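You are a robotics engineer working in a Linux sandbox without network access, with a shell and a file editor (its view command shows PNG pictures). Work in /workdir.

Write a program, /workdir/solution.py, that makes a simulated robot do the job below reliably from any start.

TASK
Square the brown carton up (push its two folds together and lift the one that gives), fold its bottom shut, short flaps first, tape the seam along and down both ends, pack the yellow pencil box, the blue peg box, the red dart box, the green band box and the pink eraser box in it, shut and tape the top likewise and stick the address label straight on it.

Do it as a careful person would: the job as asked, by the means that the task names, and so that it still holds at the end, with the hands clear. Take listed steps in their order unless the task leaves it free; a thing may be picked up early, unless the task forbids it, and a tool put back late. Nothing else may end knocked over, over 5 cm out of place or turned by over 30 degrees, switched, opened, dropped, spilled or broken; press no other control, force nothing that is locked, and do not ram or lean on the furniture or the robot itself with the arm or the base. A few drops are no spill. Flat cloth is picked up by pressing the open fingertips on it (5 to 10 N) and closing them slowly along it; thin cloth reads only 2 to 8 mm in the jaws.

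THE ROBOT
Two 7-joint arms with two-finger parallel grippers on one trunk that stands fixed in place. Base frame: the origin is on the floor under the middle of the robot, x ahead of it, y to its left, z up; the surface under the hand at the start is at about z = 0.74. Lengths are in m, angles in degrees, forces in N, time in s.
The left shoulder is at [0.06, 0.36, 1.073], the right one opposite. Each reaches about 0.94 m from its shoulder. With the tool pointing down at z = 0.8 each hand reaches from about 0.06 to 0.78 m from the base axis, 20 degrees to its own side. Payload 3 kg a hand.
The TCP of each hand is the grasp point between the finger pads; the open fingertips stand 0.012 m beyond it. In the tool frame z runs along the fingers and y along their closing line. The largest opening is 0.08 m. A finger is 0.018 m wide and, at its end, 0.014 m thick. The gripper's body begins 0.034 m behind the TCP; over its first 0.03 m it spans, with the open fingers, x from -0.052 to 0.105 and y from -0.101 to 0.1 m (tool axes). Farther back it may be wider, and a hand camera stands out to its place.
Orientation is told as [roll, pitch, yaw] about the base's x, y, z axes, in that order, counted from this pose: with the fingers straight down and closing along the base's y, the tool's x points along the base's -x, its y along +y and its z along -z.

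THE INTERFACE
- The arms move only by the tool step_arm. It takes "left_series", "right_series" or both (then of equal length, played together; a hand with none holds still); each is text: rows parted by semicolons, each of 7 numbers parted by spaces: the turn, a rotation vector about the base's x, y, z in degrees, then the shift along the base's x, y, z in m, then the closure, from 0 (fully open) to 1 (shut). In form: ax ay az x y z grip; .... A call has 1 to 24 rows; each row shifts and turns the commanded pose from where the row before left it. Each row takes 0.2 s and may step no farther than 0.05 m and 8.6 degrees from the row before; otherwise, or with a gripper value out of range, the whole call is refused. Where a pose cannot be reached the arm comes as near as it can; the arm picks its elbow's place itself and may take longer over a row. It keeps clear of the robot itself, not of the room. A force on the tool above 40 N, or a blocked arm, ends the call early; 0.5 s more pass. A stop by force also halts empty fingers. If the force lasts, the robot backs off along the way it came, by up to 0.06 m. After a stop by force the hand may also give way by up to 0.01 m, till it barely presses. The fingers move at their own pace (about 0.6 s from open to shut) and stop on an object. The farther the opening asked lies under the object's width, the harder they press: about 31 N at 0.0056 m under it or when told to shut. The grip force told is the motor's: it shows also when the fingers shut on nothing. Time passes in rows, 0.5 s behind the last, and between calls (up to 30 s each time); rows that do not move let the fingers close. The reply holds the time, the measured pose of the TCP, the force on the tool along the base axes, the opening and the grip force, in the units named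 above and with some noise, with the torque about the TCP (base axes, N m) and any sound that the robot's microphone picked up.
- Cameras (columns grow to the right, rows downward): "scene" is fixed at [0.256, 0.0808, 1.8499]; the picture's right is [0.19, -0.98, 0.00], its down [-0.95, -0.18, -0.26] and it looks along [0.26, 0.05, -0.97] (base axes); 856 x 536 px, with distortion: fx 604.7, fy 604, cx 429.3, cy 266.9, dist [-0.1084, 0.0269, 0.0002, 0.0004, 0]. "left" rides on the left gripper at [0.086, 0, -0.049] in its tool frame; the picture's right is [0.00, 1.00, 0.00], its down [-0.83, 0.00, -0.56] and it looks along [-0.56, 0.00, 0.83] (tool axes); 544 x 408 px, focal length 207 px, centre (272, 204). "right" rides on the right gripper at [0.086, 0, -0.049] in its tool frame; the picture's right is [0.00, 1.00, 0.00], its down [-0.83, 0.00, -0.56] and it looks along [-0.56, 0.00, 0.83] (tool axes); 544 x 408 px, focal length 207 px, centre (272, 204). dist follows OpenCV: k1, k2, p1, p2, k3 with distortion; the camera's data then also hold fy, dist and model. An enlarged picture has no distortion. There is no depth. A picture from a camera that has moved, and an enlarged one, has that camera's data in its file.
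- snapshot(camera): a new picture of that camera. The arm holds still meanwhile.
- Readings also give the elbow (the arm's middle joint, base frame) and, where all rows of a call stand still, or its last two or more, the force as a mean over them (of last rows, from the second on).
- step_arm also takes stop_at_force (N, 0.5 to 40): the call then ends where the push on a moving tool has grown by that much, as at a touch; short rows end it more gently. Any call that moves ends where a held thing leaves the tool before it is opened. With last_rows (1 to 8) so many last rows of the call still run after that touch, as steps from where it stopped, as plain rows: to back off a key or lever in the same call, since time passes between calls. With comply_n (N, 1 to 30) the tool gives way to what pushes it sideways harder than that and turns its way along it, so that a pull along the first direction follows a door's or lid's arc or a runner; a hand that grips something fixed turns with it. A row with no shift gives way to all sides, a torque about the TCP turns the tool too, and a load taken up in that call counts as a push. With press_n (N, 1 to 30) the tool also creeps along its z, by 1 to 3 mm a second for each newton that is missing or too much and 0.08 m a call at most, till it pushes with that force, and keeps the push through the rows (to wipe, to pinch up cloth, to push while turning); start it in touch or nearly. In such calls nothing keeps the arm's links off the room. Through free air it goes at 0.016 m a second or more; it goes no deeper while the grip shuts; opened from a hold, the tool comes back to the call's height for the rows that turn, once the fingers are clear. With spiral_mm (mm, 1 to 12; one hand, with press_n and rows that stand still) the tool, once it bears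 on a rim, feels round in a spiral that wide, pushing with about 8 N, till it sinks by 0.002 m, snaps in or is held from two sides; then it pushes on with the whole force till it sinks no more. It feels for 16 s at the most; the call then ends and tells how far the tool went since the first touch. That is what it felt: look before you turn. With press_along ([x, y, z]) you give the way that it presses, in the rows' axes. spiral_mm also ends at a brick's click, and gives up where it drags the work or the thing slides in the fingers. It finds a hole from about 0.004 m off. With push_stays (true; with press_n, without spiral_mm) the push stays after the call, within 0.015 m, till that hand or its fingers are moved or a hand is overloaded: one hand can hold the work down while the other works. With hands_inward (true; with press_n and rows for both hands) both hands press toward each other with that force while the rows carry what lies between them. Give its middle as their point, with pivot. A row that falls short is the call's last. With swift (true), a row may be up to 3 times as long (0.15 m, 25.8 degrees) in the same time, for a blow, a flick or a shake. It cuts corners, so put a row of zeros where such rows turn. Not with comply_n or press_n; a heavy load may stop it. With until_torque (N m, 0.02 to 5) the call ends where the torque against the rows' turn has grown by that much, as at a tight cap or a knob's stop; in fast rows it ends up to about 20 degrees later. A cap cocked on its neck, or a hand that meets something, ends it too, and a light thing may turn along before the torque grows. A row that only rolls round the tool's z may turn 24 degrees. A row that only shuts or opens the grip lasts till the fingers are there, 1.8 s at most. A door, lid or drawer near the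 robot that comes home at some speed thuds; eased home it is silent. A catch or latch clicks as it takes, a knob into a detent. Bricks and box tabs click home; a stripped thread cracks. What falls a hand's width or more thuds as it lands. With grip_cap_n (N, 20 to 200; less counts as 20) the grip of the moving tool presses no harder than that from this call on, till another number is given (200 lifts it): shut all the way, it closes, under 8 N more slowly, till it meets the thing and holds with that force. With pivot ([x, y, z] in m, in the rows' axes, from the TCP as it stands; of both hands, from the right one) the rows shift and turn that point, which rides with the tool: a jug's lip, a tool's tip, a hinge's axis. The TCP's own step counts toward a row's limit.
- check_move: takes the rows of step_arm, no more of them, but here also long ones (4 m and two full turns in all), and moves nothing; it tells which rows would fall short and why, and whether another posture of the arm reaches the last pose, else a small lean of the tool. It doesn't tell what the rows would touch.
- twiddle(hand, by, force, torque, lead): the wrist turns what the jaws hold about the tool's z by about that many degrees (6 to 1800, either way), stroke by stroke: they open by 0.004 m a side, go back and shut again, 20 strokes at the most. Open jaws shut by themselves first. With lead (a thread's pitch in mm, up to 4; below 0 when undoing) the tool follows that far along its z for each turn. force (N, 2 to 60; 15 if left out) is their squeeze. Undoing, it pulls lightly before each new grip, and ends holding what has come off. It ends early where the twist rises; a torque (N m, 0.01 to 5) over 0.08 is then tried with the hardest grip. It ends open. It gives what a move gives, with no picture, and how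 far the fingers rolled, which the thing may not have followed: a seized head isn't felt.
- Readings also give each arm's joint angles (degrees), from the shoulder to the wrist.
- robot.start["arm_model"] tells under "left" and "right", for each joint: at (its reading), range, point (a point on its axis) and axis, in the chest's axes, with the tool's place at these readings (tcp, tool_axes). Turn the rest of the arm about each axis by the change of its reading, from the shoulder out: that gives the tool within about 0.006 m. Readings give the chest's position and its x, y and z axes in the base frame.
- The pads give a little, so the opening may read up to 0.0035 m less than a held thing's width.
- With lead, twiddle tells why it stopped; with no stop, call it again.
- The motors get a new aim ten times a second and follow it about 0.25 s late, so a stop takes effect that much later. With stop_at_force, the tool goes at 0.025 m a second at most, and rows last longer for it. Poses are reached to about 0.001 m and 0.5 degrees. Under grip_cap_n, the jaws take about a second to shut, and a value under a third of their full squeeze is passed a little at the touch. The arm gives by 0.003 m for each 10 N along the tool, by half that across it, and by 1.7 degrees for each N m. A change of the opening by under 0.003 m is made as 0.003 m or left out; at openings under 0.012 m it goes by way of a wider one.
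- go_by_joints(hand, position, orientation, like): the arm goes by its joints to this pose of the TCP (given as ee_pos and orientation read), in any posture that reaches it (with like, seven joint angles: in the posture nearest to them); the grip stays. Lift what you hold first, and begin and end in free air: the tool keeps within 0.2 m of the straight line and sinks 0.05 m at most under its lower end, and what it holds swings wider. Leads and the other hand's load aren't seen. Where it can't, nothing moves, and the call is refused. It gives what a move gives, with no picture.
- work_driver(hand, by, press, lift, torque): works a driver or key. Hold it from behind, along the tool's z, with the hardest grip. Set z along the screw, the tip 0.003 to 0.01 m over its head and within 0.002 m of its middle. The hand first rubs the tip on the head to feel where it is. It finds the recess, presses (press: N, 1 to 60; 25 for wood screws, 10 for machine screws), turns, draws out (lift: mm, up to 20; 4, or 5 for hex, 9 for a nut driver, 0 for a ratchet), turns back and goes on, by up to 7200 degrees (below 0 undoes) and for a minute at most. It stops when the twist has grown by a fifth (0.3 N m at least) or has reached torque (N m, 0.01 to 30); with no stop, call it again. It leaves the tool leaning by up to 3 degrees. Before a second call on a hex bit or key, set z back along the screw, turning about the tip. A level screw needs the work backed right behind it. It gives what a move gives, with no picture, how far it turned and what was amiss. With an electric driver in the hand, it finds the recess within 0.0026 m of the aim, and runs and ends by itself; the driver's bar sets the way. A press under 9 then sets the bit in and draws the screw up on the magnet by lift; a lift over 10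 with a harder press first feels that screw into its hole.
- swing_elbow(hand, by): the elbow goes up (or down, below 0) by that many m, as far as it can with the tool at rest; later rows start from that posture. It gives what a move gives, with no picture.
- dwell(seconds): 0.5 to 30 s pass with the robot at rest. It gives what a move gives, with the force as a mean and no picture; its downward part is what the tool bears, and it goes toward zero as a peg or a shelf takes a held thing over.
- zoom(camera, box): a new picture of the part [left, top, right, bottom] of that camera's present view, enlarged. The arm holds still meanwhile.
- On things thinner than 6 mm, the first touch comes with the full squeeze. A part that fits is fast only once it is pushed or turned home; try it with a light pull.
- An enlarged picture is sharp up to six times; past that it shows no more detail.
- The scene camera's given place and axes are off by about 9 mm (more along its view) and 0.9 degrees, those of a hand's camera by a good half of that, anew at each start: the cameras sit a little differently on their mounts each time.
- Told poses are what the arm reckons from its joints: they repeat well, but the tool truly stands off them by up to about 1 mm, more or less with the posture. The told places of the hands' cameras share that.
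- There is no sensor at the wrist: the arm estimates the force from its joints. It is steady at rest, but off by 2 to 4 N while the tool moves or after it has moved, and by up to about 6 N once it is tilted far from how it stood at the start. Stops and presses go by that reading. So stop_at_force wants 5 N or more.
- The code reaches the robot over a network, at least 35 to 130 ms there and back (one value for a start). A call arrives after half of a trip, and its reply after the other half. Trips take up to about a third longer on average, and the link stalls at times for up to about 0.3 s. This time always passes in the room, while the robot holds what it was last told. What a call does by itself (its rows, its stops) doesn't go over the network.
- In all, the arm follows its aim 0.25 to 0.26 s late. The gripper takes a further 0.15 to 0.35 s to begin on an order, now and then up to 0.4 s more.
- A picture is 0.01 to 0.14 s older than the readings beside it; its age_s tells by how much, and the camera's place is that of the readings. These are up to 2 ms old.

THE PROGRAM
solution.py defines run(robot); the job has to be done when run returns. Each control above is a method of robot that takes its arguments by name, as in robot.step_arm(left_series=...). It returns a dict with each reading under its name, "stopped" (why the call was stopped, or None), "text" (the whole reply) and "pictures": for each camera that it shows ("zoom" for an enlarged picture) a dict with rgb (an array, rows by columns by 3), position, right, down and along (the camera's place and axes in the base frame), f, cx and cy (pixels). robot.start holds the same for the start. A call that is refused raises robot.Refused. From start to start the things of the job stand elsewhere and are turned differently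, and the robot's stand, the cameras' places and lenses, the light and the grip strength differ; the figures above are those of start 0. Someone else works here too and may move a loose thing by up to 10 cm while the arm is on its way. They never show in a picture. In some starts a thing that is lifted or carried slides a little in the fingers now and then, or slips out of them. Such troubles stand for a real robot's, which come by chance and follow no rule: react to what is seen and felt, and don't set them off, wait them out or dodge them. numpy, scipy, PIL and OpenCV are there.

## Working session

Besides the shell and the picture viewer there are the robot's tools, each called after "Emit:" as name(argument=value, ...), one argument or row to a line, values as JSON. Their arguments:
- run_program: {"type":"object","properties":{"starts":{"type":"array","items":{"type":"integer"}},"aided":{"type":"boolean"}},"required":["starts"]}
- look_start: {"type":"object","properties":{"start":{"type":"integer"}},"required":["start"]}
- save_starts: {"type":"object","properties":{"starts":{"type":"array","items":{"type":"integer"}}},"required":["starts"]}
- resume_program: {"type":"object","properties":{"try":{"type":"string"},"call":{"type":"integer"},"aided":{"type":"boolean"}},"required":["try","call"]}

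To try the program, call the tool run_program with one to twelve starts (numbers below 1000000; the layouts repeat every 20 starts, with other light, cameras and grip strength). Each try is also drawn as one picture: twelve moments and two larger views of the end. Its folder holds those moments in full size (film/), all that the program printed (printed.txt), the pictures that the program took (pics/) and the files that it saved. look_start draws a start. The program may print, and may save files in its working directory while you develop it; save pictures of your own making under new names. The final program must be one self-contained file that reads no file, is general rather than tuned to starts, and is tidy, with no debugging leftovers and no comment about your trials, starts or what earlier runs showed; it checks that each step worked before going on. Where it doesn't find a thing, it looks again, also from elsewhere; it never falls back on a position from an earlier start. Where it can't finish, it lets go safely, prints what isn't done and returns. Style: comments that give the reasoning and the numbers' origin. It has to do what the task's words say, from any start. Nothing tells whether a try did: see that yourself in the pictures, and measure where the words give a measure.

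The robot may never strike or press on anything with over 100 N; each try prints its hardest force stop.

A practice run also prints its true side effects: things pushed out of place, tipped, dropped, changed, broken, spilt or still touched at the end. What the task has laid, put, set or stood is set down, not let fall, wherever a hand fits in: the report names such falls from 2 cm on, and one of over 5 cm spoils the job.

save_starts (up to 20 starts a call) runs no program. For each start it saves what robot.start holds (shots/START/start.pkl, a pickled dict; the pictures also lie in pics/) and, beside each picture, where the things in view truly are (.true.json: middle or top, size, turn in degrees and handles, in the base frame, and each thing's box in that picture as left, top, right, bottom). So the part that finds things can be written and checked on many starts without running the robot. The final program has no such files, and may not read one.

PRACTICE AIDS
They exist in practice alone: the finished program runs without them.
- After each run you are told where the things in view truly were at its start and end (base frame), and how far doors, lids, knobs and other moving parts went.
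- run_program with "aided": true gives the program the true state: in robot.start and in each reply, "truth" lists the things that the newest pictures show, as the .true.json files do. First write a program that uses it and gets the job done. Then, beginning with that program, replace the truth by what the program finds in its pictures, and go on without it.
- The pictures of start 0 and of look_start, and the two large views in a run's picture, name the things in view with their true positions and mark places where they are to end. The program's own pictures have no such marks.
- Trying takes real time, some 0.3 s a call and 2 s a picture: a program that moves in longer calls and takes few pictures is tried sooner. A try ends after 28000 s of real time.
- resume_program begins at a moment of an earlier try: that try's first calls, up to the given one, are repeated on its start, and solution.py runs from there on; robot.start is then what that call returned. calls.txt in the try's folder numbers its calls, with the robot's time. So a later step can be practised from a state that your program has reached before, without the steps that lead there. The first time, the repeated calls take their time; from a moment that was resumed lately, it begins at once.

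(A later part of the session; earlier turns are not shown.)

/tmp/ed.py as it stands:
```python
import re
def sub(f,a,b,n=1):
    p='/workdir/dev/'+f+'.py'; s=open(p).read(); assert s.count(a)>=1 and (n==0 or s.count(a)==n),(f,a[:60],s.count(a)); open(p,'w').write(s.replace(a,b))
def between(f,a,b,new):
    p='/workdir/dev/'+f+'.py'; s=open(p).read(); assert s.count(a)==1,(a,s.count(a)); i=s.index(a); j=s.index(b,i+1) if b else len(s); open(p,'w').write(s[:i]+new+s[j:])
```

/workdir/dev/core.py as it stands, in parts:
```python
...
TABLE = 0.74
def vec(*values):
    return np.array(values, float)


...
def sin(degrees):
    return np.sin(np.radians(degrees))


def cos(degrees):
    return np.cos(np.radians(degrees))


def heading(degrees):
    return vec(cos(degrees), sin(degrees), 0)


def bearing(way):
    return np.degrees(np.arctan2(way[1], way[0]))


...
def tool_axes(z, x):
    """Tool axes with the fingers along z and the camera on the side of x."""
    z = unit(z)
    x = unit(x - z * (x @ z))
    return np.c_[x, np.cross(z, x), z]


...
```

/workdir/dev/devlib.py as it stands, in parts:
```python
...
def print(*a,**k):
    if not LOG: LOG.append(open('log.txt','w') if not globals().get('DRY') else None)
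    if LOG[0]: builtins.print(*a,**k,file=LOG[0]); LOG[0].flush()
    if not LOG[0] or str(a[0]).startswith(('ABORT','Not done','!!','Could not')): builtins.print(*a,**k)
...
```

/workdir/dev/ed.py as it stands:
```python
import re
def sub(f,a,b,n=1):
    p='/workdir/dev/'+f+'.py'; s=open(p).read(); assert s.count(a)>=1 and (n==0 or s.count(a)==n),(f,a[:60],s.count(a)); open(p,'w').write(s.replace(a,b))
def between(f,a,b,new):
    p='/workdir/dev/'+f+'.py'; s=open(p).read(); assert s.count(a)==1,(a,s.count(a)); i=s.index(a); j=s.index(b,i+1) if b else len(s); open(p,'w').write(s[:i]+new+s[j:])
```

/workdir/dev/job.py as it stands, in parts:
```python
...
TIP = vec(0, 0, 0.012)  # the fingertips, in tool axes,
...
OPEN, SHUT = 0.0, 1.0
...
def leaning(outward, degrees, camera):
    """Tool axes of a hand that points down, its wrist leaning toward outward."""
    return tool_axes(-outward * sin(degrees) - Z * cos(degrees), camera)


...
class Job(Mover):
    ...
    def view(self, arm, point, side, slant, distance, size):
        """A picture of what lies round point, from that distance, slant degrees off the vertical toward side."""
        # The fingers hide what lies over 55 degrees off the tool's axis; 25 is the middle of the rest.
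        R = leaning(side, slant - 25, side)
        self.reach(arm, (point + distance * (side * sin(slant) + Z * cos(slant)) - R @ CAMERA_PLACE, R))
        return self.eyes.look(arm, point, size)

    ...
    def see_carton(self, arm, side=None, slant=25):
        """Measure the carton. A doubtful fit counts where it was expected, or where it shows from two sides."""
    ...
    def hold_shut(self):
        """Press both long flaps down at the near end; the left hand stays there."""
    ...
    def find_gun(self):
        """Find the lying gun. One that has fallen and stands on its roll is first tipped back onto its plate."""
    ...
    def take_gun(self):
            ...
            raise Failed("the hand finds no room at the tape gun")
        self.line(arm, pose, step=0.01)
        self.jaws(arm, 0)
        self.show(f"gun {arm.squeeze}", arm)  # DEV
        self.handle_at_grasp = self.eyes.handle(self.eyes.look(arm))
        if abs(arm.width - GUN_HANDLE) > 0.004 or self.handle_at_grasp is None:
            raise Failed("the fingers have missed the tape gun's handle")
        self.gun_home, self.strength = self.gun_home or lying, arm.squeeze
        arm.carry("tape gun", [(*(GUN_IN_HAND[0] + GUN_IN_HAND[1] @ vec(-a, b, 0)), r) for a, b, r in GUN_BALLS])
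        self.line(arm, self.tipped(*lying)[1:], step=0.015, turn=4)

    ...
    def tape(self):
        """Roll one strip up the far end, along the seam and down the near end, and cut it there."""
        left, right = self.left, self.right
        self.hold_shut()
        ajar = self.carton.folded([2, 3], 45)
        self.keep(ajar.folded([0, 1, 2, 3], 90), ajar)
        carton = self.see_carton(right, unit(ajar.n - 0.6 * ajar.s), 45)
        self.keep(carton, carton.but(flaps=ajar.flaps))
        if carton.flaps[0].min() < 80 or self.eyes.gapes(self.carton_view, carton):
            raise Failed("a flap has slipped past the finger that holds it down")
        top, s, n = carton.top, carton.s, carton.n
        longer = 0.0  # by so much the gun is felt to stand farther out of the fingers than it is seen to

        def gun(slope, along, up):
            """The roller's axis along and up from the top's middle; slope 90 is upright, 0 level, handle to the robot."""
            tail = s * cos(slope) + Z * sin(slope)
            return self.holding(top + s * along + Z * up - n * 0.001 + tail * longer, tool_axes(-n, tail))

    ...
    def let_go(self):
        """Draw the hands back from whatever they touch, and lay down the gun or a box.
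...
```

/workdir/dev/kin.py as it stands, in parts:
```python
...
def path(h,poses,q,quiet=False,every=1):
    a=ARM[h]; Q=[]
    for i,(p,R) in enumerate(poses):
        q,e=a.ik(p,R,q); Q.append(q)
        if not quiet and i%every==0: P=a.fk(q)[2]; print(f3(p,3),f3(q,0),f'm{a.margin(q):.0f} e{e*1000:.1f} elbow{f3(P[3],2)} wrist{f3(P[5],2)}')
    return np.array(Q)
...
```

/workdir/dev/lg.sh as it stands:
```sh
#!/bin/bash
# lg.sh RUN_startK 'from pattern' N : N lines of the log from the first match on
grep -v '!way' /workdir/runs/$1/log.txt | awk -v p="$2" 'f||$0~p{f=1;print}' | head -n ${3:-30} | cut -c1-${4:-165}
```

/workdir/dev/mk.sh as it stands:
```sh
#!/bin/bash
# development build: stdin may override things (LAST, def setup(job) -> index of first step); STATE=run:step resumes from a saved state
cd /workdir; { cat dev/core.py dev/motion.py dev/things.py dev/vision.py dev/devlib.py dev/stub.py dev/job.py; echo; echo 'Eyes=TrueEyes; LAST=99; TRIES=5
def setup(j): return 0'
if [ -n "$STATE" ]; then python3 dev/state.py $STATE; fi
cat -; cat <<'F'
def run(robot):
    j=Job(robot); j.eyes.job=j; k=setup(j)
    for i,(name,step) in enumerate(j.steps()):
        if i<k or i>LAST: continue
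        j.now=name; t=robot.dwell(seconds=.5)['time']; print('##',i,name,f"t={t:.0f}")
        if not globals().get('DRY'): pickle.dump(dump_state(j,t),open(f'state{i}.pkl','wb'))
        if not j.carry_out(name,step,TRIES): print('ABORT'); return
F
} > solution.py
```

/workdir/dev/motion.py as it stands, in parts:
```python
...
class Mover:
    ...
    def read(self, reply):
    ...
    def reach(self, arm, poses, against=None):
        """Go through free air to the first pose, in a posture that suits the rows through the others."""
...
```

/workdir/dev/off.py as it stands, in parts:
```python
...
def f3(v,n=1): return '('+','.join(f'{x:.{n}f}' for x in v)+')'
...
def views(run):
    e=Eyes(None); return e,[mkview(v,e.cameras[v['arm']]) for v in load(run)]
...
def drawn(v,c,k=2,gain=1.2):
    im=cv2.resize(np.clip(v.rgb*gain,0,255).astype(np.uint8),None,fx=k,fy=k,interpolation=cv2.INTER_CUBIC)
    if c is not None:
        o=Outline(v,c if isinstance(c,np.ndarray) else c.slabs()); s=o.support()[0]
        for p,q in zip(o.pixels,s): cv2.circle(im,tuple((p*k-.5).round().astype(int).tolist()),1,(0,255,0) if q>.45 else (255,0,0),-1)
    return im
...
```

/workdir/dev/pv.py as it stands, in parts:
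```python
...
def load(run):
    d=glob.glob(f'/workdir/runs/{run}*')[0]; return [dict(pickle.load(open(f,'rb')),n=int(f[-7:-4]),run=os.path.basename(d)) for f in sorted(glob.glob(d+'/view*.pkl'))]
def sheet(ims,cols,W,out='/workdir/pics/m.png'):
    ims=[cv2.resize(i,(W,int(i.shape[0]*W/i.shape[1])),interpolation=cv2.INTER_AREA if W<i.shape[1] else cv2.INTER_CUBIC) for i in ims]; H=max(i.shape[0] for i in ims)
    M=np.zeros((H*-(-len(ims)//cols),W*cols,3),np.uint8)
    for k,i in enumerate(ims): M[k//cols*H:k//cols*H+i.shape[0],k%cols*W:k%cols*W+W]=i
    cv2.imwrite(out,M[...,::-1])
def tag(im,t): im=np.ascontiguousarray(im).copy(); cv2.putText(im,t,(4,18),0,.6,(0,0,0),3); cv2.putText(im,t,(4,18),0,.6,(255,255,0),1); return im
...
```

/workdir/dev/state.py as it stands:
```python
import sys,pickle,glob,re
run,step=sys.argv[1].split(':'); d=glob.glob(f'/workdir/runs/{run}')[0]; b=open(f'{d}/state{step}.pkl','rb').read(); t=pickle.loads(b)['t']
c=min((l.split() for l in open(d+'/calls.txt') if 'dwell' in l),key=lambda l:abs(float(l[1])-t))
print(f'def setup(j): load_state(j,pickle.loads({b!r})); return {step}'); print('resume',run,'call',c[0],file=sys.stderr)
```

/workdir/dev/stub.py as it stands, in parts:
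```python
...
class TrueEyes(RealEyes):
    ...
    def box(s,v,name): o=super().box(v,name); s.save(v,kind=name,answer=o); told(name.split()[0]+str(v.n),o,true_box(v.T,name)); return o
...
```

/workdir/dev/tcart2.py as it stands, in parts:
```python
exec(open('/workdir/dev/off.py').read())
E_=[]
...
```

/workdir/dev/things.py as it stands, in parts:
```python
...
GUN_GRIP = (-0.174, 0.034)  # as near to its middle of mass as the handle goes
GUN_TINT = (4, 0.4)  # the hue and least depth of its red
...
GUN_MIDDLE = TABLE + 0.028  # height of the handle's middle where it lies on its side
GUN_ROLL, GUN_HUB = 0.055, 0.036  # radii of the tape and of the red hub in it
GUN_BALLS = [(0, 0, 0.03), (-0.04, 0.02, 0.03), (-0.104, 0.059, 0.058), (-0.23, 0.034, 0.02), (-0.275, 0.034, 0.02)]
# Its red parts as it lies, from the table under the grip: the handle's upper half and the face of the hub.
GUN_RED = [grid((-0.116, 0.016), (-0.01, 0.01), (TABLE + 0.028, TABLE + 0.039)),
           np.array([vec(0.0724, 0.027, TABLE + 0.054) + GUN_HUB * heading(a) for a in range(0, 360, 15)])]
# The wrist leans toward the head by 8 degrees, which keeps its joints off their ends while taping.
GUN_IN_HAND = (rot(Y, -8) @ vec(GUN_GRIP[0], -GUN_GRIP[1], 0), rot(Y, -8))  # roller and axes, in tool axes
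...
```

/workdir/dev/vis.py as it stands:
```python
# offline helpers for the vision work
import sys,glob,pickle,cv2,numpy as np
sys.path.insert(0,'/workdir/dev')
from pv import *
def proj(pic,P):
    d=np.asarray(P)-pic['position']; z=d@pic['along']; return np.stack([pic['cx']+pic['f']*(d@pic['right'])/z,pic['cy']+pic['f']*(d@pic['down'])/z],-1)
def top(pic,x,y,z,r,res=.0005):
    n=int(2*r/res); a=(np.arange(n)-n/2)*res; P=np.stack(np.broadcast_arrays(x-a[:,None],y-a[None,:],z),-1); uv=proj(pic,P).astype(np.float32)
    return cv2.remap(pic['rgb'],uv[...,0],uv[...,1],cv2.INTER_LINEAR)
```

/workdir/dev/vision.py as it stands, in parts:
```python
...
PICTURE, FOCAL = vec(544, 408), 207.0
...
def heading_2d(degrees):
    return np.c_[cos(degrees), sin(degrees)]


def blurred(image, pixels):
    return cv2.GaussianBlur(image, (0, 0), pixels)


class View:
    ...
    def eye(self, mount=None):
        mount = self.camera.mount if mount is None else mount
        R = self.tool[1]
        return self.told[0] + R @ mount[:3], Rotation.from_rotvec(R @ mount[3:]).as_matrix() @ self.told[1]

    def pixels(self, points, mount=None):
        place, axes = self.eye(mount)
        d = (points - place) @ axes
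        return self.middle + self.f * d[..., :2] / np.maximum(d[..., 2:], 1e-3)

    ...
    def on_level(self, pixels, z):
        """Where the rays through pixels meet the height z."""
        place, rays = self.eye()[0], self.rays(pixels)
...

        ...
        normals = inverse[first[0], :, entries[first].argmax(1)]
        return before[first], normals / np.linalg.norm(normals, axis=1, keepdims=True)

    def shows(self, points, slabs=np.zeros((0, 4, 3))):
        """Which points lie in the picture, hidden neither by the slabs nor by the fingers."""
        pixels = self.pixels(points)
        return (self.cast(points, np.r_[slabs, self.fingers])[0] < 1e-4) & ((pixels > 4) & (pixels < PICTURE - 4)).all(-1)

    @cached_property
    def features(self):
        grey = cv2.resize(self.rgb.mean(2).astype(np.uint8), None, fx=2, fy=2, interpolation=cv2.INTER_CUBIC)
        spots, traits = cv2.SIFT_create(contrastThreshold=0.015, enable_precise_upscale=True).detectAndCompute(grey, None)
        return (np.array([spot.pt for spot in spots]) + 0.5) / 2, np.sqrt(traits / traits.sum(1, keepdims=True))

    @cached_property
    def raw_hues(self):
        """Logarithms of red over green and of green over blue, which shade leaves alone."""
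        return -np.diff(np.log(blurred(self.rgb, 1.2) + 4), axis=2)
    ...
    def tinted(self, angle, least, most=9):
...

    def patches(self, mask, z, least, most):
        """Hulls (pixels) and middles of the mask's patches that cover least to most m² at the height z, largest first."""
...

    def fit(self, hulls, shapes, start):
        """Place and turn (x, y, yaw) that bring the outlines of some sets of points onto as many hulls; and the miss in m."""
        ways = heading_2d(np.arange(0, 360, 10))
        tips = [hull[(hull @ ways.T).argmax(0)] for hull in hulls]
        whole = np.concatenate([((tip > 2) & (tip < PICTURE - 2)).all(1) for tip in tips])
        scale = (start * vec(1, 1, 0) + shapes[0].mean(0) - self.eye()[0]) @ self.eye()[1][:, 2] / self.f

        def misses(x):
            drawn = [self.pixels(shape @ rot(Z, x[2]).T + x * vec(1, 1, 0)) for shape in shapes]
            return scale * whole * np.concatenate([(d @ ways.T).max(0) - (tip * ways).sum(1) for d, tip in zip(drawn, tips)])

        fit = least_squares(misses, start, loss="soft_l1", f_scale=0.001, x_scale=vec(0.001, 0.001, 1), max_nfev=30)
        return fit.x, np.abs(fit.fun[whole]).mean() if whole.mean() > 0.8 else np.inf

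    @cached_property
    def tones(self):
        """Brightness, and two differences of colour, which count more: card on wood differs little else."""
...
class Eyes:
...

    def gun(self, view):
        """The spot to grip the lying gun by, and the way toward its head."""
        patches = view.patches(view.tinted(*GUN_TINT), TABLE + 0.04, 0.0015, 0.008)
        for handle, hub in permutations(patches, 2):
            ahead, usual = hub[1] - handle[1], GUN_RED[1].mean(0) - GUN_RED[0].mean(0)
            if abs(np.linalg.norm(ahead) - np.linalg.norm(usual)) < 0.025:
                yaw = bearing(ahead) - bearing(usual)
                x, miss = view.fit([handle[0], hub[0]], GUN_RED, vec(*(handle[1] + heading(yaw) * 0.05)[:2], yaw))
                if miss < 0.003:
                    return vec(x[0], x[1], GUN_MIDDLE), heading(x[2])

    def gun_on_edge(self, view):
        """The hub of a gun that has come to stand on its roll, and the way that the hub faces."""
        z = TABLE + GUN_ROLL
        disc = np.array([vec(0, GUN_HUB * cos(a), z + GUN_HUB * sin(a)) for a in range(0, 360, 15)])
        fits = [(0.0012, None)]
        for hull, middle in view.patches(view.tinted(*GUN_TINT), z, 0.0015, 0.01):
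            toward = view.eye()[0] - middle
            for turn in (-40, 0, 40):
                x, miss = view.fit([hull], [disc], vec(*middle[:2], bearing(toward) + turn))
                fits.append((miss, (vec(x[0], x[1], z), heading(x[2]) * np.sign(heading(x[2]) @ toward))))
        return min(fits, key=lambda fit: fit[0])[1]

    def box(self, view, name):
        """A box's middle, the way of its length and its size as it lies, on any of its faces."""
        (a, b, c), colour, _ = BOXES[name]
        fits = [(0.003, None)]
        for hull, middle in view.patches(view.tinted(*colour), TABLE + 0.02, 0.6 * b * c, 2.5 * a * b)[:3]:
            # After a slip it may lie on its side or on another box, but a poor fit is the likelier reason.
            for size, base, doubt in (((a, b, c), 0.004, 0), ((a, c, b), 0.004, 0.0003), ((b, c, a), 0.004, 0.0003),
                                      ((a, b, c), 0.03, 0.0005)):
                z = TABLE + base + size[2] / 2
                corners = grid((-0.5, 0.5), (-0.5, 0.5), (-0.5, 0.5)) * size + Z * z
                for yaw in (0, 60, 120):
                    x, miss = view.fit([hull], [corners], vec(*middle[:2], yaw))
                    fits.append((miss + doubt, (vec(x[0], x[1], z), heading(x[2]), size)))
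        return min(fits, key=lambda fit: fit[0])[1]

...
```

View /workdir/pics/m.png

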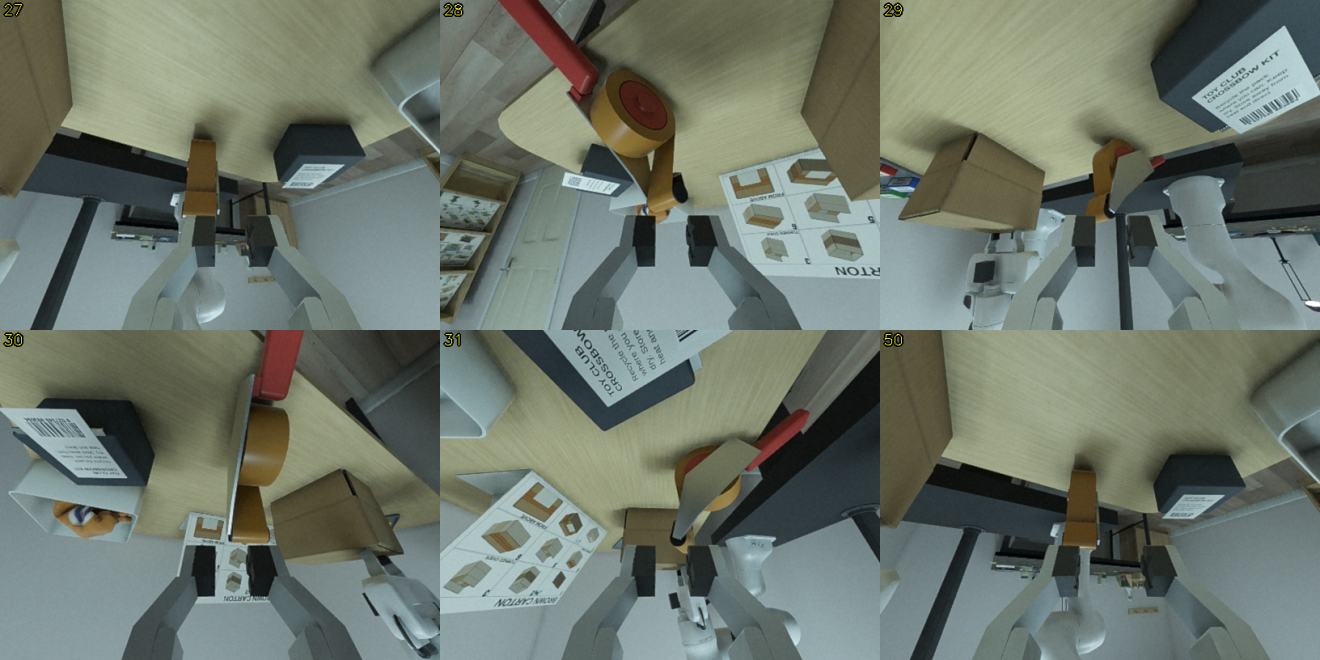

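```bash
cd /workdir; cat > /tmp/v.py <<'E'
exec(open('/workdir/dev/off.py').read())
e,V=views('086_start104')
for v in [v for v in V if v.rec.get('kind')=='edge'][:5]+[V[19]]:
    for k,c in v.rec['cams'].items(): vars(e.cameras[k]).update(c)
    for R in (.055,.051,.047):
        z=TABLE+R; disc = np.array([vec(0, GUN_HUB * cos(a), z + GUN_HUB * sin(a)) for a in range(0, 360, 15)])
        for hull,m in v.patches(v.tinted(*GUN_TINT),z,.0005,.03):
            t=v.eye()[0]-m; r=min((v.fit([hull],[disc],vec(*m[:2],bearing(t)+a)) for a in (-40,0,40)),key=lambda r:r[1])
            print(v.rec['n'],R,f3(m,3),f"{cv2.contourArea(v.on_level(hull,z)[:,:2].astype(np.float32)):.4f}",f3(r[0],3),f'{r[1]:.4f}',f'{bearing(t):.0f}')
v=V[27]; im=drawn(v,None); im[cv2.resize(v.tinted(*GUN_TINT).astype(np.uint8),None,fx=2,fy=2)>0,2]=255; cv2.imwrite('/workdir/pics/m.png',im[:500,:800,::-1])
E
python3 /tmp/v.py
```

```text
28 0.055 (0.286,-0.249,0.795) 0.0035 (0.290,-0.254,103.637) inf 105
28 0.055 (0.377,-0.214,0.795) 0.0021 (0.376,-0.211,104.433) 0.0026 143
28 0.051 (0.287,-0.252,0.791) 0.0037 (0.292,-0.258,104.604) inf 105
28 0.051 (0.380,-0.216,0.791) 0.0022 (0.378,-0.212,105.751) 0.0022 143
28 0.047 (0.287,-0.255,0.787) 0.0039 (0.294,-0.261,105.478) inf 105
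28 0.047 (0.383,-0.218,0.787) 0.0023 (0.379,-0.214,107.010) 0.0018 143
29 0.055 (0.617,0.221,0.795) 0.0013 (0.611,0.279,-149.146) inf -84
29 0.055 (0.359,-0.307,0.795) 0.0009 (0.335,-0.302,-118.734) 0.0123 -7
29 0.051 (0.616,0.234,0.791) 0.0013 (0.610,0.291,-148.701) inf -84
29 0.051 (0.352,-0.307,0.791) 0.0010 (0.329,-0.301,60.693) 0.0121 -7
29 0.047 (0.615,0.247,0.787) 0.0014 (0.609,0.303,-148.253) inf -84
29 0.047 (0.345,-0.306,0.787) 0.0010 (0.323,-0.300,60.142) 0.0120 -7
30 0.055 (0.297,-0.276,0.795) 0.0017 (0.305,-0.290,-183.917) inf -116
30 0.051 (0.298,-0.274,0.791) 0.0018 (0.307,-0.288,-183.259) inf -116
30 0.047 (0.299,-0.273,0.787) 0.0019 (0.309,-0.285,-181.186) inf -116
31 0.055 (0.313,-0.312,0.795) 0.0032 (0.317,-0.323,-27.671) 0.0080 -46
31 0.051 (0.309,-0.309,0.791) 0.0034 (0.313,-0.321,-27.853) 0.0084 -46
31 0.047 (0.305,-0.305,0.787) 0.0035 (0.310,-0.318,-28.440) 0.0089 -46
36 0.055 (0.290,-0.284,0.795) 0.0032 (0.284,-0.295,-48.178) 0.0108 -40
36 0.051 (0.289,-0.283,0.791) 0.0033 (0.283,-0.294,-48.208) 0.0114 -40
36 0.047 (0.288,-0.282,0.787) 0.0033 (0.281,-0.293,-48.232) 0.0119 -40
```

View /workdir/pics/m.png

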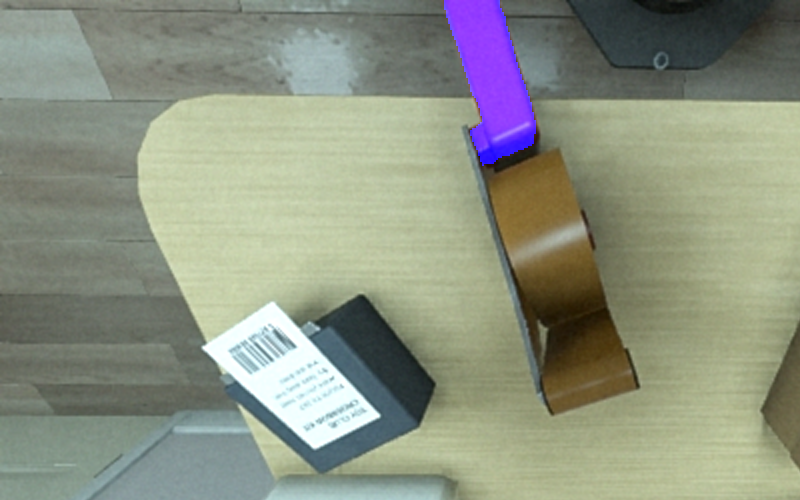

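```bash
cd /workdir; cat > /tmp/e2.py <<'E'
exec(open('/workdir/dev/ed.py').read())
sub('things','= 0.055, 0.036','= 0.05, 0.036')
sub('vision','fits = [(0.0012, None)]','fits = [(0.004, None)]')
sub('job','''        self.hold_shut()
''','''        if self.gun_home:  # it has slipped, and is best looked for while the left arm is out of the way
            self.find_gun()
        self.hold_shut()
''')
E
python3 /tmp/e2.py; cat > /tmp/s104.txt <<'E'
LAST=4; TRIES=2
_setup=setup
def setup(j):
    sc=j.see_carton; j.see_carton=lambda *a:None; k=_setup(j); del j.see_carton
    for a in j.arms: a.pose=a.measured; a.grip=1.
    ahead=heading(-3); grip=vec(.463,-.232,GUN_MIDDLE); j.gun_home=(grip - ahead * GUN_GRIP[0] - np.cross(Z,ahead) * GUN_GRIP[1], tool_axes(-Z, -ahead)); j.seen['tape gun']=vec(.463,-.233,.76)
    j.now='x'; j.let_go(); j.see_carton(j.left); return k
E
STATE=084_start104:4 dev/mk.sh < /tmp/s104.txt
```

```text
resume 084_start104 call 94
```

Emit:
resume_program(
  try="084_start104",
  call=112,
  aided=true,
)

```text
start 104: the program ran to its end; ended at 425 s after 125 calls; force stops 0; side effects: none; picture: runs/087_start104/film.png
truly, at the start (base frame, m): brown carton middle [0.434, 0.097, 0.742], turned -90.0 degrees; yellow pencil box middle [0.47, 0.457, 0.754], turned 65.0 degrees; brown carton inside top [0.394, 0.097, 0.813], turned -90.0 degrees; blue peg box middle [0.546, 0.419, 0.76], turned 65.0 degrees; red dart box middle [0.624, 0.386, 0.755], turned 65.0 degrees; green band box middle [0.548, 0.541, 0.761], turned 65.0 degrees; pink eraser box middle [0.638, 0.499, 0.757], turned 65.0 degrees; address label middle [0.487, -0.437, 0.815], turned -61.0 degrees; grey stock tray middle [0.567, 0.464, 0.746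], turned 65.0 degrees; brown carton back top flap middle [0.515, -0.043, 0.751], turned to 0.0 degrees (shut 90.0, open 0.0); brown carton back wall middle [0.434, -0.043, 0.751], turned to 178.0 degrees (shut 90.0, open 0.0); brown carton front top flap middle [0.515, 0.097, 0.742], turned to 0.0 degrees (shut 90.0, open 0.0); brown carton left top flap middle [0.511, 0.127, 0.748], turned to 0.0 degrees (shut 90.0, open 0.0); red tape gun middle [0.502, -0.217, 0.769], turned -3.0 degrees; brown carton back bottom flap middle [0.352, -0.043, 0.751], turned to 0.0 degrees (shut 90.0, open 0.0); brown carton left wall middle [0.434, 0.127, 0.748], turned to 2.0 degrees (shut 90.0, open 0.0)
truly, at the end (base frame, m): brown carton middle [0.476, 0.138, 0.856], turned 178.0 degrees; yellow pencil box middle [0.47, 0.457, 0.754], turned 65.0 degrees; brown carton inside top [0.473, 0.067, 0.896], turned 178.0 degrees; blue peg box middle [0.546, 0.419, 0.76], turned 65.0 degrees; red dart box middle [0.624, 0.386, 0.755], turned 65.0 degrees; pink eraser box middle [0.638, 0.499, 0.757], turned 65.0 degrees; address label middle [0.487, -0.437, 0.815], turned -61.0 degrees; brown carton front bottom flap middle [0.475, 0.11, 0.924], turned to 51.9 degrees (shut 90.0, open 0.0); label feeder middle [0.51, -0.424, 0.777], turned -61.0 degrees; brown carton right bottom flap middle [0.407, 0.069, 0.9], turned to 87.1 degrees (shut 90.0, open 0.0); red tape gun middle [0.357, -0.305, 0.781], turned -19.0 degrees; brown carton left bottom flap middle [0.539, 0.064, 0.9], turned to 87.1 degrees (shut 90.0, open 0.0); brown carton back bottom flap middle [0.471, 0.023, 0.924], turned to 51.8 degrees (shut 90.0, open 0.0); brown carton right wall middle [0.371, 0.07, 0.856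], turned to 89.6 degrees (shut 90.0, open 0.0); grey stock tray middle [0.567, 0.464, 0.746], turned 65.0 degrees; brown carton back wall middle [0.47, -0.005, 0.856], turned to 90.4 degrees (shut 90.0, open 0.0)
truly, parts that move: brown carton back top flap turns from 90 (shut) to 0 (open) degrees: 0 at the start, 0 to 1.8 on the way, 1.4 at the end; brown carton back wall turns from 90 (shut) to 0 (open) degrees: 178 at the start, 90.4 to 178 on the way, 90.4 at the end; brown carton front top flap turns from 90 (shut) to 0 (open) degrees: 0 at the start, 0 to 0 on the way, 0 at the end; brown carton left top flap turns from 90 (shut) to 0 (open) degrees: 0 at the start, 0 to 0 on the way, 0 at the end; brown carton back bottom flap turns from 90 (shut) to 0 (open) degrees: 0 at the start, 0 to 88.9 on the way, 51.8 at the end; brown carton left wall turns from 90 (shut) to 0 (open) degrees: 2 at the start, 2 to 89.6 on the way, 89.6 at the end; brown carton right bottom flap turns from 90 (shut) to 0 (open) degrees: 89.6 at the start, 87.1 to 89.6 on the way, 87.1 at the end; brown carton right wall turns from 90 (shut) to 0 (open) degrees: 89.5 at the start, 89.5 to 89.6 on the way, 89.6 at the end
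Could not tape the bottom: the tape gun is not to be seen
Could not tape the bottom: the tape gun is not to be seen
ABORT
```

```bash
cd /workdir; dev/lg.sh 087_start104 '^## 4' 34 130 | grep -v 'gun.. None $'
```

```text
## 4 tape the bottom t=245
    gun18 None true (0.323,-0.275,0.768)
    gun20 None true (0.323,-0.275,0.768)
    gun21 None true (0.323,-0.275,0.768)
    gun22 None true (0.323,-0.275,0.768)
    gun23 None true (0.323,-0.275,0.768)
    gun24 None true (0.323,-0.275,0.768)
    gun25 None true (0.323,-0.275,0.768)
  !plan right view (0.40,21.66,3.03,7.25,-1.55) (0.0,0.0,0.0,0.0,0.0) (-62,-40,97,124,20,67,111) -> (-62,-40,97,124,20,67,111)
   edge26 None [[0.35, -0.245, 0.781], 22.0, 90]
  !plan right view (0.40,27.39,3.03,2.87,3.16) (0.0,0.0,0.0,0.0,0.0) (64,-31,-20,166,-49,48,111) -> (64,-31,-20,166,-49,48,111)
   edge27 ('(0.380,-0.214,0.790)', 107) [[0.35, -0.245, 0.781], 22.0, 90]
[tipped] |R (391,-253,926) e(-0.5,0.4,-0.5) F(-0.9,-0.9,-0.4) w0.0
    gun28 None true (0.317,-0.310,0.768)
    gun29 None true (0.317,-0.310,0.768)
    gun30 None true (0.317,-0.310,0.768)
    gun31 None true (0.317,-0.310,0.768)
    gun32 None true (0.317,-0.310,0.768)
    gun33 None true (0.317,-0.310,0.768)
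    gun34 None true (0.317,-0.310,0.768)
    gun35 None true (0.317,-0.310,0.768)
Could not tape the bottom: the tape gun is not to be seen
[] |L (474,85,1108) e(-0.1,0.0,-0.3) F(0.6,0.7,-0.2) w16.1 |R (488,-310,1095) e(0.5,-0.1,0.3) F(0.7,0.4,0.5) w0.0
   q (33,-10,1,124,0,66,-59) (10,-21,-3,137,-1,64,-172)
    {'front b': 51.9, 'back b': 51.8, 'right b': 87.1} [[0.476, 0.138, 0.856], 178.0, 90]
   standing (0.472,0.065) d(0,0) yaw -1.9 skew 0.0 (85,85,53,50) q0.79 err (-0.8,-1.4) 0.1 -0.4 
    gun37 None true (0.317,-0.310,0.768)
    gun38 None true (0.317,-0.310,0.768)
    gun39 None true (0.317,-0.310,0.768)
    gun40 None true (0.317,-0.310,0.768)
    gun41 None true (0.317,-0.310,0.768)
    gun42 None true (0.317,-0.310,0.768)
    gun43 None true (0.317,-0.310,0.768)
```

```bash
cd /workdir; cat > /tmp/e2.py <<'E'
exec(open('/workdir/dev/ed.py').read())
between('job','            # Pushed 0.045 m over its middle','            self.reach(arm, push)','''            # The push rises as the tipping gun does; a level one would only slide it.
            R = leaning(facing, 28, np.cross(Z, facing) * np.sign(facing[1]))
            push = [(hub + facing * out + Z * up - R @ TIP, R, SHUT)
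                    for out, up in ((0.04, 0.1), (0.035, 0.012), (-0.055, 0.055), (-0.045, 0.13))]
''')
E
python3 /tmp/e2.py; STATE=084_start104:4 dev/mk.sh < /tmp/s104.txt
```

```text
resume 084_start104 call 94
```

Emit:
resume_program(
  try="084_start104",
  call=112,
  aided=true,
)

```text
start 104: the program ran to its end; ended at 401 s after 107 calls; force stops 1, the hardest at 66 N; side effects: none; picture: runs/088_start104/film.png
truly, at the start (base frame, m): brown carton middle [0.434, 0.097, 0.742], turned -90.0 degrees; yellow pencil box middle [0.47, 0.457, 0.754], turned 65.0 degrees; brown carton inside top [0.394, 0.097, 0.813], turned -90.0 degrees; blue peg box middle [0.546, 0.419, 0.76], turned 65.0 degrees; red dart box middle [0.624, 0.386, 0.755], turned 65.0 degrees; green band box middle [0.548, 0.541, 0.761], turned 65.0 degrees; pink eraser box middle [0.638, 0.499, 0.757], turned 65.0 degrees; address label middle [0.487, -0.437, 0.815], turned -61.0 degrees; grey stock tray middle [0.567, 0.464, 0.746], turned 65.0 degrees; brown carton back top flap middle [0.515, -0.043, 0.751], turned to 0.0 degrees (shut 90.0, open 0.0); brown carton back wall middle [0.434, -0.043, 0.751], turned to 178.0 degrees (shut 90.0, open 0.0); brown carton front top flap middle [0.515, 0.097, 0.742], turned to 0.0 degrees (shut 90.0, open 0.0); brown carton left top flap middle [0.511, 0.127, 0.748], turned to 0.0 degrees (shut 90.0, open 0.0); red tape gun middle [0.502, -0.217, 0.769], turned -3.0 degrees; brown carton back bottom flap middle [0.352, -0.043, 0.751], turned to 0.0 degrees (shut 90.0, open 0.0); brown carton left wall middle [0.434, 0.127, 0.748], turned to 2.0 degrees (shut 90.0, open 0.0)
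truly, at the end (base frame, m): brown carton middle [0.476, 0.139, 0.856], turned 178.0 degrees; yellow pencil box middle [0.47, 0.457, 0.754], turned 65.0 degrees; brown carton inside top [0.473, 0.068, 0.896], turned 178.0 degrees; blue peg box middle [0.546, 0.419, 0.76], turned 65.0 degrees; red dart box middle [0.624, 0.386, 0.755], turned 65.0 degrees; pink eraser box middle [0.638, 0.499, 0.757], turned 65.0 degrees; address label middle [0.487, -0.437, 0.815], turned -61.0 degrees; brown carton front bottom flap middle [0.475, 0.111, 0.924], turned to 51.9 degrees (shut 90.0, open 0.0); label feeder middle [0.51, -0.424, 0.777], turned -61.0 degrees; brown carton right bottom flap middle [0.407, 0.07, 0.9], turned to 87.1 degrees (shut 90.0, open 0.0); red tape gun middle [0.371, -0.302, 0.787], turned -17.0 degrees; brown carton left bottom flap middle [0.539, 0.065, 0.9], turned to 87.1 degrees (shut 90.0, open 0.0); brown carton back bottom flap middle [0.47, 0.024, 0.924], turned to 51.8 degrees (shut 90.0, open 0.0); brown carton right wall middle [0.371, 0.072, 0.856], turned to 89.6 degrees (shut 90.0, open 0.0); grey stock tray middle [0.567, 0.464, 0.746], turned 65.0 degrees; brown carton back wall middle [0.469, -0.004, 0.856], turned to 90.4 degrees (shut 90.0, open 0.0)
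truly, parts that move: brown carton back top flap turns from 90 (shut) to 0 (open) degrees: 0 at the start, 0 to 1.8 on the way, 1.3 at the end; brown carton back wall turns from 90 (shut) to 0 (open) degrees: 178 at the start, 90.4 to 178 on the way, 90.4 at the end; brown carton front top flap turns from 90 (shut) to 0 (open) degrees: 0 at the start, 0 to 0 on the way, 0 at the end; brown carton left top flap turns from 90 (shut) to 0 (open) degrees: 0 at the start, 0 to 0 on the way, 0 at the end; brown carton back bottom flap turns from 90 (shut) to 0 (open) degrees: 0 at the start, 0 to 88.9 on the way, 51.8 at the end; brown carton left wall turns from 90 (shut) to 0 (open) degrees: 2 at the start, 2 to 89.6 on the way, 89.6 at the end; brown carton right bottom flap turns from 90 (shut) to 0 (open) degrees: 89.6 at the start, 87.1 to 89.6 on the way, 87.1 at the end; brown carton right wall turns from 90 (shut) to 0 (open) degrees: 89.5 at the start, 89.4 to 89.6 on the way, 89.6 at the end
Could not tape the bottom: the tape gun is not to be seen
Could not tape the bottom: the arm was stopped: stopped in row 7 (right hand): the force on the tool passed its limit at 66 N (the readings are from after the stop); the commanded pose is now the measured one
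ABORT
```

```bash
cd /workdir; dev/lg.sh 088_start104 'edge27' 34 130 | grep -v 'gun.. None' | head -14
```

```text
   edge27 ('(0.379,-0.214,0.790)', 107) [[0.35, -0.245, 0.781], 22.0, 90]
[tipped] |R (391,-252,931) e(0.1,-0.4,0.4) F(0.3,-0.5,2.3) w0.0
Could not tape the bottom: the tape gun is not to be seen
[] |L (474,86,1108) e(0.1,0.4,-0.2) F(-0.9,-0.1,-0.5) w16.1 |R (487,-310,1094) e(-0.1,-0.1,-0.1) F(0.9,-1.4,0.5) w0.0
   q (33,-10,1,124,0,66,-59) (10,-22,-3,138,-2,64,-172)
    {'front b': 51.9, 'back b': 51.8, 'right b': 87.1} [[0.476, 0.139, 0.856], 178.0, 90]
   standing (0.472,0.066) d(0,-0) yaw -2.5 skew 0.0 (85,85,53,48) q0.82 err (-0.3,-1.8) 0.1 -0.3 
   edge45 None [[0.366, -0.307, 0.787], -14.0, 40]
   edge46 ('(0.386,-0.304,0.790)', -5) [[0.366, -0.307, 0.787], -14.0, 40]
Could not tape the bottom: the arm was stopped: stopped in row 7 (right hand): the force on the tool passed its limit at 66 N (the
[] |L (472,86,1109) e(-0.1,0.8,0.4) F(1.0,1.7,-0.6) w31.8 |R (431,-306,854) e(0.0,0.0,0.0) F(1.1,0.9,3.3) w7.3
   q (32,-10,2,125,0,66,-59) (4,9,2,142,5,56,-83)
    {'front b': 51.9, 'back b': 51.8, 'right b': 87.1} [[0.476, 0.139, 0.856], 178.0, 90]
ABORT
```

```bash
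cd /workdir; python3 - <<'E'
import sys; sys.path.insert(0,'/workdir/dev')
from pv import *
V={v['n']:v for v in load('088_start104')}; sheet([tag(V[n]['pic']['rgb'],str(n)) for n in (28,29,30,45,46,33)],3,440)
E
```

```text
(no output)
```

View /workdir/pics/m.png

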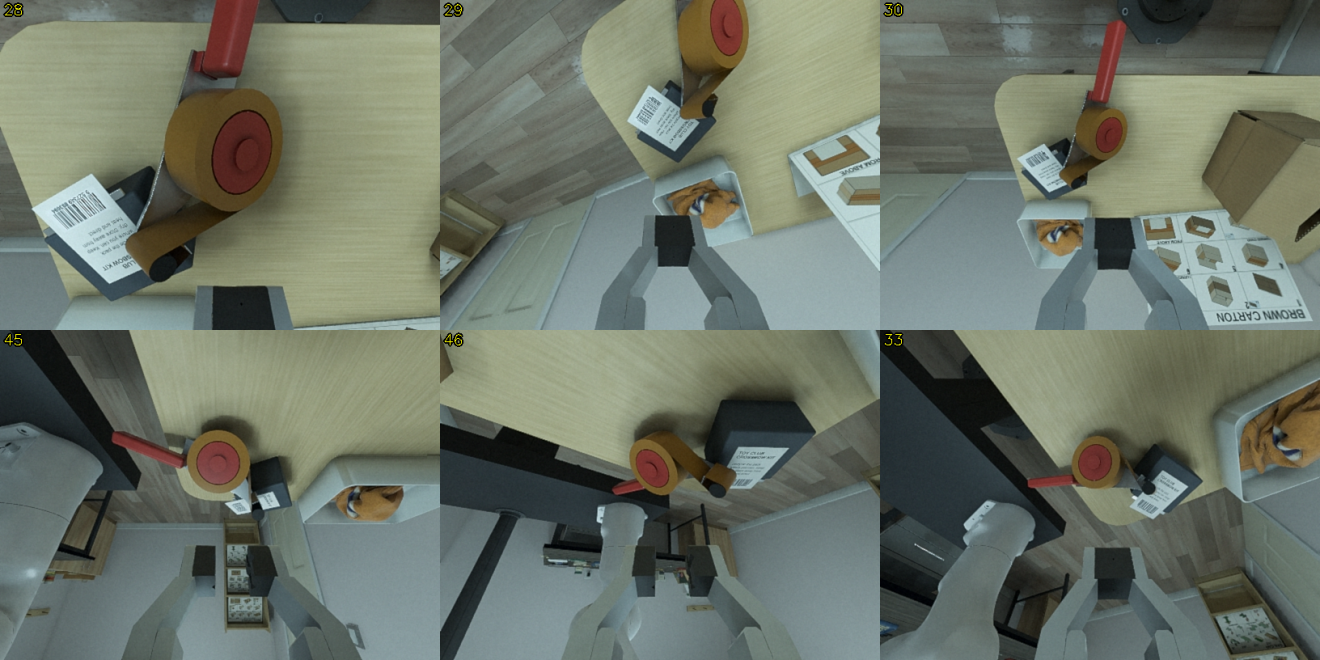

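```bash
cd /workdir; cat > /tmp/e2.py <<'E'
exec(open('/workdir/dev/ed.py').read())
between('vision','    def fit(self, hulls','    @cached_property\n    def tones','''    def fit(self, hulls, shapes, start):
        """The pose (see placed) that brings the outlines of some sets of points onto as many hulls; and the miss in m."""
        ways = heading_2d(np.arange(0, 360, 10))
        tips = [hull[(hull @ ways.T).argmax(0)] for hull in hulls]
        whole = np.concatenate([((tip > 2) & (tip < PICTURE - 2)).all(1) for tip in tips])
        scale = (placed(shapes[0].mean(0), *start) - self.eye()[0]) @ self.eye()[1][:, 2] / self.f

        def misses(x):
            drawn = [self.pixels(placed(shape, *x)) for shape in shapes]
            return scale * whole * np.concatenate([(d @ ways.T).max(0) - (tip * ways).sum(1) for d, tip in zip(drawn, tips)])

        steps = vec(0.001, 0.001, 1, 0.001, 1, 1)[:len(start)]
        fit = least_squares(misses, start, loss="soft_l1", f_scale=0.001, x_scale=steps, max_nfev=30)
        return fit.x, np.abs(fit.fun[whole]).mean() if whole.mean() > 0.8 else np.inf

''')
sub('vision','''def blurred(''','''def placed(points, x, y, yaw, z=0, pitch=0, roll=0):
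    return points @ Rotation.from_euler("xyz", (roll, pitch, yaw), degrees=True).as_matrix().T + (x, y, z)


def blurred(''')
between('vision','    def gun(self, view)','    def box(self, view','''    def gun(self, view, fallen=False):
        """The spot to grip the gun by, and the ways toward its head and out of its hub.

        It lies on its plate; only one that has fallen may lean on something or stand on its roll.
        """
        fits = [(0.003, None)]
        for handle, hub in permutations(view.patches(view.tinted(*GUN_TINT), TABLE + 0.04, 0.0012, 0.01), 2):
            ahead, usual = hub[1] - handle[1], GUN_RED[1].mean(0) - GUN_RED[0].mean(0)
            if abs(np.linalg.norm(ahead) - np.linalg.norm(usual)) < 0.05:
                yaw = bearing(ahead) - bearing(usual)
                start = (*(handle[1] + heading(yaw) * 0.05)[:2], yaw)
                if not fallen:
                    x, miss = view.fit([handle[0], hub[0]], [shape + Z * GUN_MIDDLE for shape in GUN_RED], start)
                    fits.append((miss, (vec(*x[:2], GUN_MIDDLE), heading(x[2]), Z)))
                for roll in (-80, -40, 0, 40, 80) * fallen:
                    x, miss = view.fit([handle[0], hub[0]], GUN_RED, (*start, GUN_MIDDLE + 0.02, 0, roll))
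                    grip, nose, out = placed(np.array([(0, 0, 0), X, Z]), *x)
                    if 0 < grip[2] - TABLE < 0.12 and (view.eye()[0] - grip) @ (out - grip) > 0:
                        fits.append((miss, (grip, nose - grip, out - grip)))
        self.miss = min(fits, key=lambda fit: fit[0])[0]  # DEV
        return min(fits, key=lambda fit: fit[0])[1]

''')
between('things','GUN_ROLL, GUN_HUB','GUN_BALLS','')
between('things','# Its red parts as it lies','# The wrist leans','''# Its red parts, told from the grip: the handle, which is rounded, and the face of the hub.
GUN_RED = [np.array([(x, 0.0115 * cos(a), 0.0115 * sin(a)) for x in (-0.116, 0.016) for a in range(0, 360, 30)]),
           np.array([vec(0.0724, 0.027, 0.026) + 0.036 * heading(a) for a in range(0, 360, 15)])]
''')
E
python3 /tmp/e2.py; cat > /tmp/v.py <<'E'
exec(open('/workdir/dev/off.py').read())
import itertools
def tg(T):
    t=T['red tape gun']; u=heading(t['yaw']); w=np.cross(Z,u); p=np.array(t['centre'])+u*(.138+GUN_GRIP[0])+w*(-.052+GUN_GRIP[1]); p[2]=GUN_MIDDLE; return p,u
for run in sys.argv[1:]:
    e,V=views(run)
    for v in V:
        r=v.rec
        if r.get('kind') not in('gun','edge'): continue
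        for k,c in r['cams'].items(): vars(e.cameras[k]).update(c)
        t=r['truth'].get('red tape gun'); a=e.gun(v); m0=e.miss; b=e.gun(v,True); m1=e.miss
        if t is None and a is None and b is None: continue
        s=f"{run[4:]} {r['n']} flat {m0*1e3:.1f} any {m1*1e3:.1f}"
        if t and t['tilt']<3:
            p,u=tg(r['truth']); s+=''.join(' | '+f3((o[0]-p)*1e3)+f' {bearing(o[1])-bearing(u):.1f} tilt {np.degrees(np.arccos(o[2][2])):.0f}' for o in (a,b) if o)
        else: s+=' | '+(f3(b[0],3)+f' yaw {bearing(b[1]):.0f} pitch {np.degrees(np.arcsin(b[1][2])):.0f} tilt {np.degrees(np.arccos(b[2][2])):.0f}' if b else '')+f" true {t and [t[k] for k in ('yaw','tilt')]}"
        print(s)
E
python3 /tmp/v.py 084_start100 084_start101 084_start102 084_start103 084_start105 088_start104
```

```text
start100 19 flat 0.8 any 0.5 | (0.4,1.4,0.0) -0.4 tilt 0 | (1.4,1.5,-3.7) -0.6 tilt 2
start100 56 flat 0.8 any 0.5 | (0.458,-0.169,0.764) yaw -7 pitch 2 tilt 2 true None
start101 20 flat 0.8 any 0.5 | (0.424,-0.316,0.765) yaw 3 pitch 1 tilt 1 true None
start101 58 flat 0.8 any 0.5 | (0.425,-0.317,0.765) yaw 3 pitch 1 tilt 1 true None
start102 18 flat 0.6 any 0.5 | (0.554,-0.174,0.766) yaw 2 pitch 1 tilt 1 true None
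start103 18 flat 0.9 any 0.5 | (0.388,-0.235,0.764) yaw -4 pitch 1 tilt 1 true None
start105 19 flat 1.0 any 0.5 | (0.418,-0.342,0.763) yaw 0 pitch 1 tilt 1 true None
start105 21 flat 1.0 any 0.5 | (-0.7,0.7,0.0) 0.1 tilt 0 | (0.5,1.1,-4.6) -0.0 tilt 1
start104 18 flat 3.0 any 3.0 |  true [22.0, 90]
start104 20 flat 3.0 any 3.0 |  true [22.0, 90]
start104 21 flat 3.0 any 3.0 |  true [22.0, 90]
start104 22 flat 3.0 any 3.0 |  true [22.0, 90]
start104 23 flat 3.0 any 3.0 |  true [22.0, 90]
start104 24 flat 3.0 any 3.0 |  true [22.0, 90]
start104 25 flat 3.0 any 3.0 |  true [22.0, 90]
start104 26 flat 3.0 any 3.0 |  true [22.0, 90]
start104 27 flat 3.0 any 2.1 | (0.324,-0.273,0.765) yaw 23 pitch 30 tilt 95 true [22.0, 90]
start104 28 flat 3.0 any 3.0 |  true [-14.0, 40]
start104 29 flat 3.0 any 3.0 |  true [-14.0, 40]
start104 30 flat 3.0 any 2.0 | (0.327,-0.311,0.788) yaw -15 pitch 12 tilt 42 true [-14.0, 40]
start104 31 flat 3.0 any 1.0 | (0.324,-0.312,0.788) yaw -16 pitch 16 tilt 46 true [-14.0, 40]
start104 32 flat 3.0 any 3.0 |  true [-14.0, 40]
start104 33 flat 3.0 any 1.2 | (0.320,-0.313,0.785) yaw -16 pitch 13 tilt 45 true [-14.0, 40]
start104 34 flat 3.0 any 3.0 |  true [-14.0, 40]
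start104 35 flat 3.0 any 2.8 | (0.317,-0.310,0.784) yaw -16 pitch 13 tilt 43 true [-14.0, 40]
start104 37 flat 3.0 any 3.0 |  true [-14.0, 40]
start104 38 flat 3.0 any 3.0 |  true [-14.0, 40]
start104 39 flat 3.0 any 2.0 | (0.327,-0.311,0.787) yaw -15 pitch 11 tilt 42 true [-14.0, 40]
start104 40 flat 3.0 any 1.0 | (0.325,-0.312,0.787) yaw -16 pitch 15 tilt 46 true [-14.0, 40]
start104 41 flat 3.0 any 3.0 |  true [-14.0, 40]
start104 42 flat 3.0 any 1.2 | (0.321,-0.313,0.786) yaw -16 pitch 13 tilt 45 true [-14.0, 40]
start104 43 flat 3.0 any 3.0 |  true [-14.0, 40]
start104 44 flat 3.0 any 3.0 |  true [-14.0, 40]
start104 45 flat 3.0 any 1.1 | (0.324,-0.312,0.787) yaw -16 pitch 13 tilt 38 true [-14.0, 40]
start104 46 flat 3.0 any 3.0 |  true [-14.0, 40]
```

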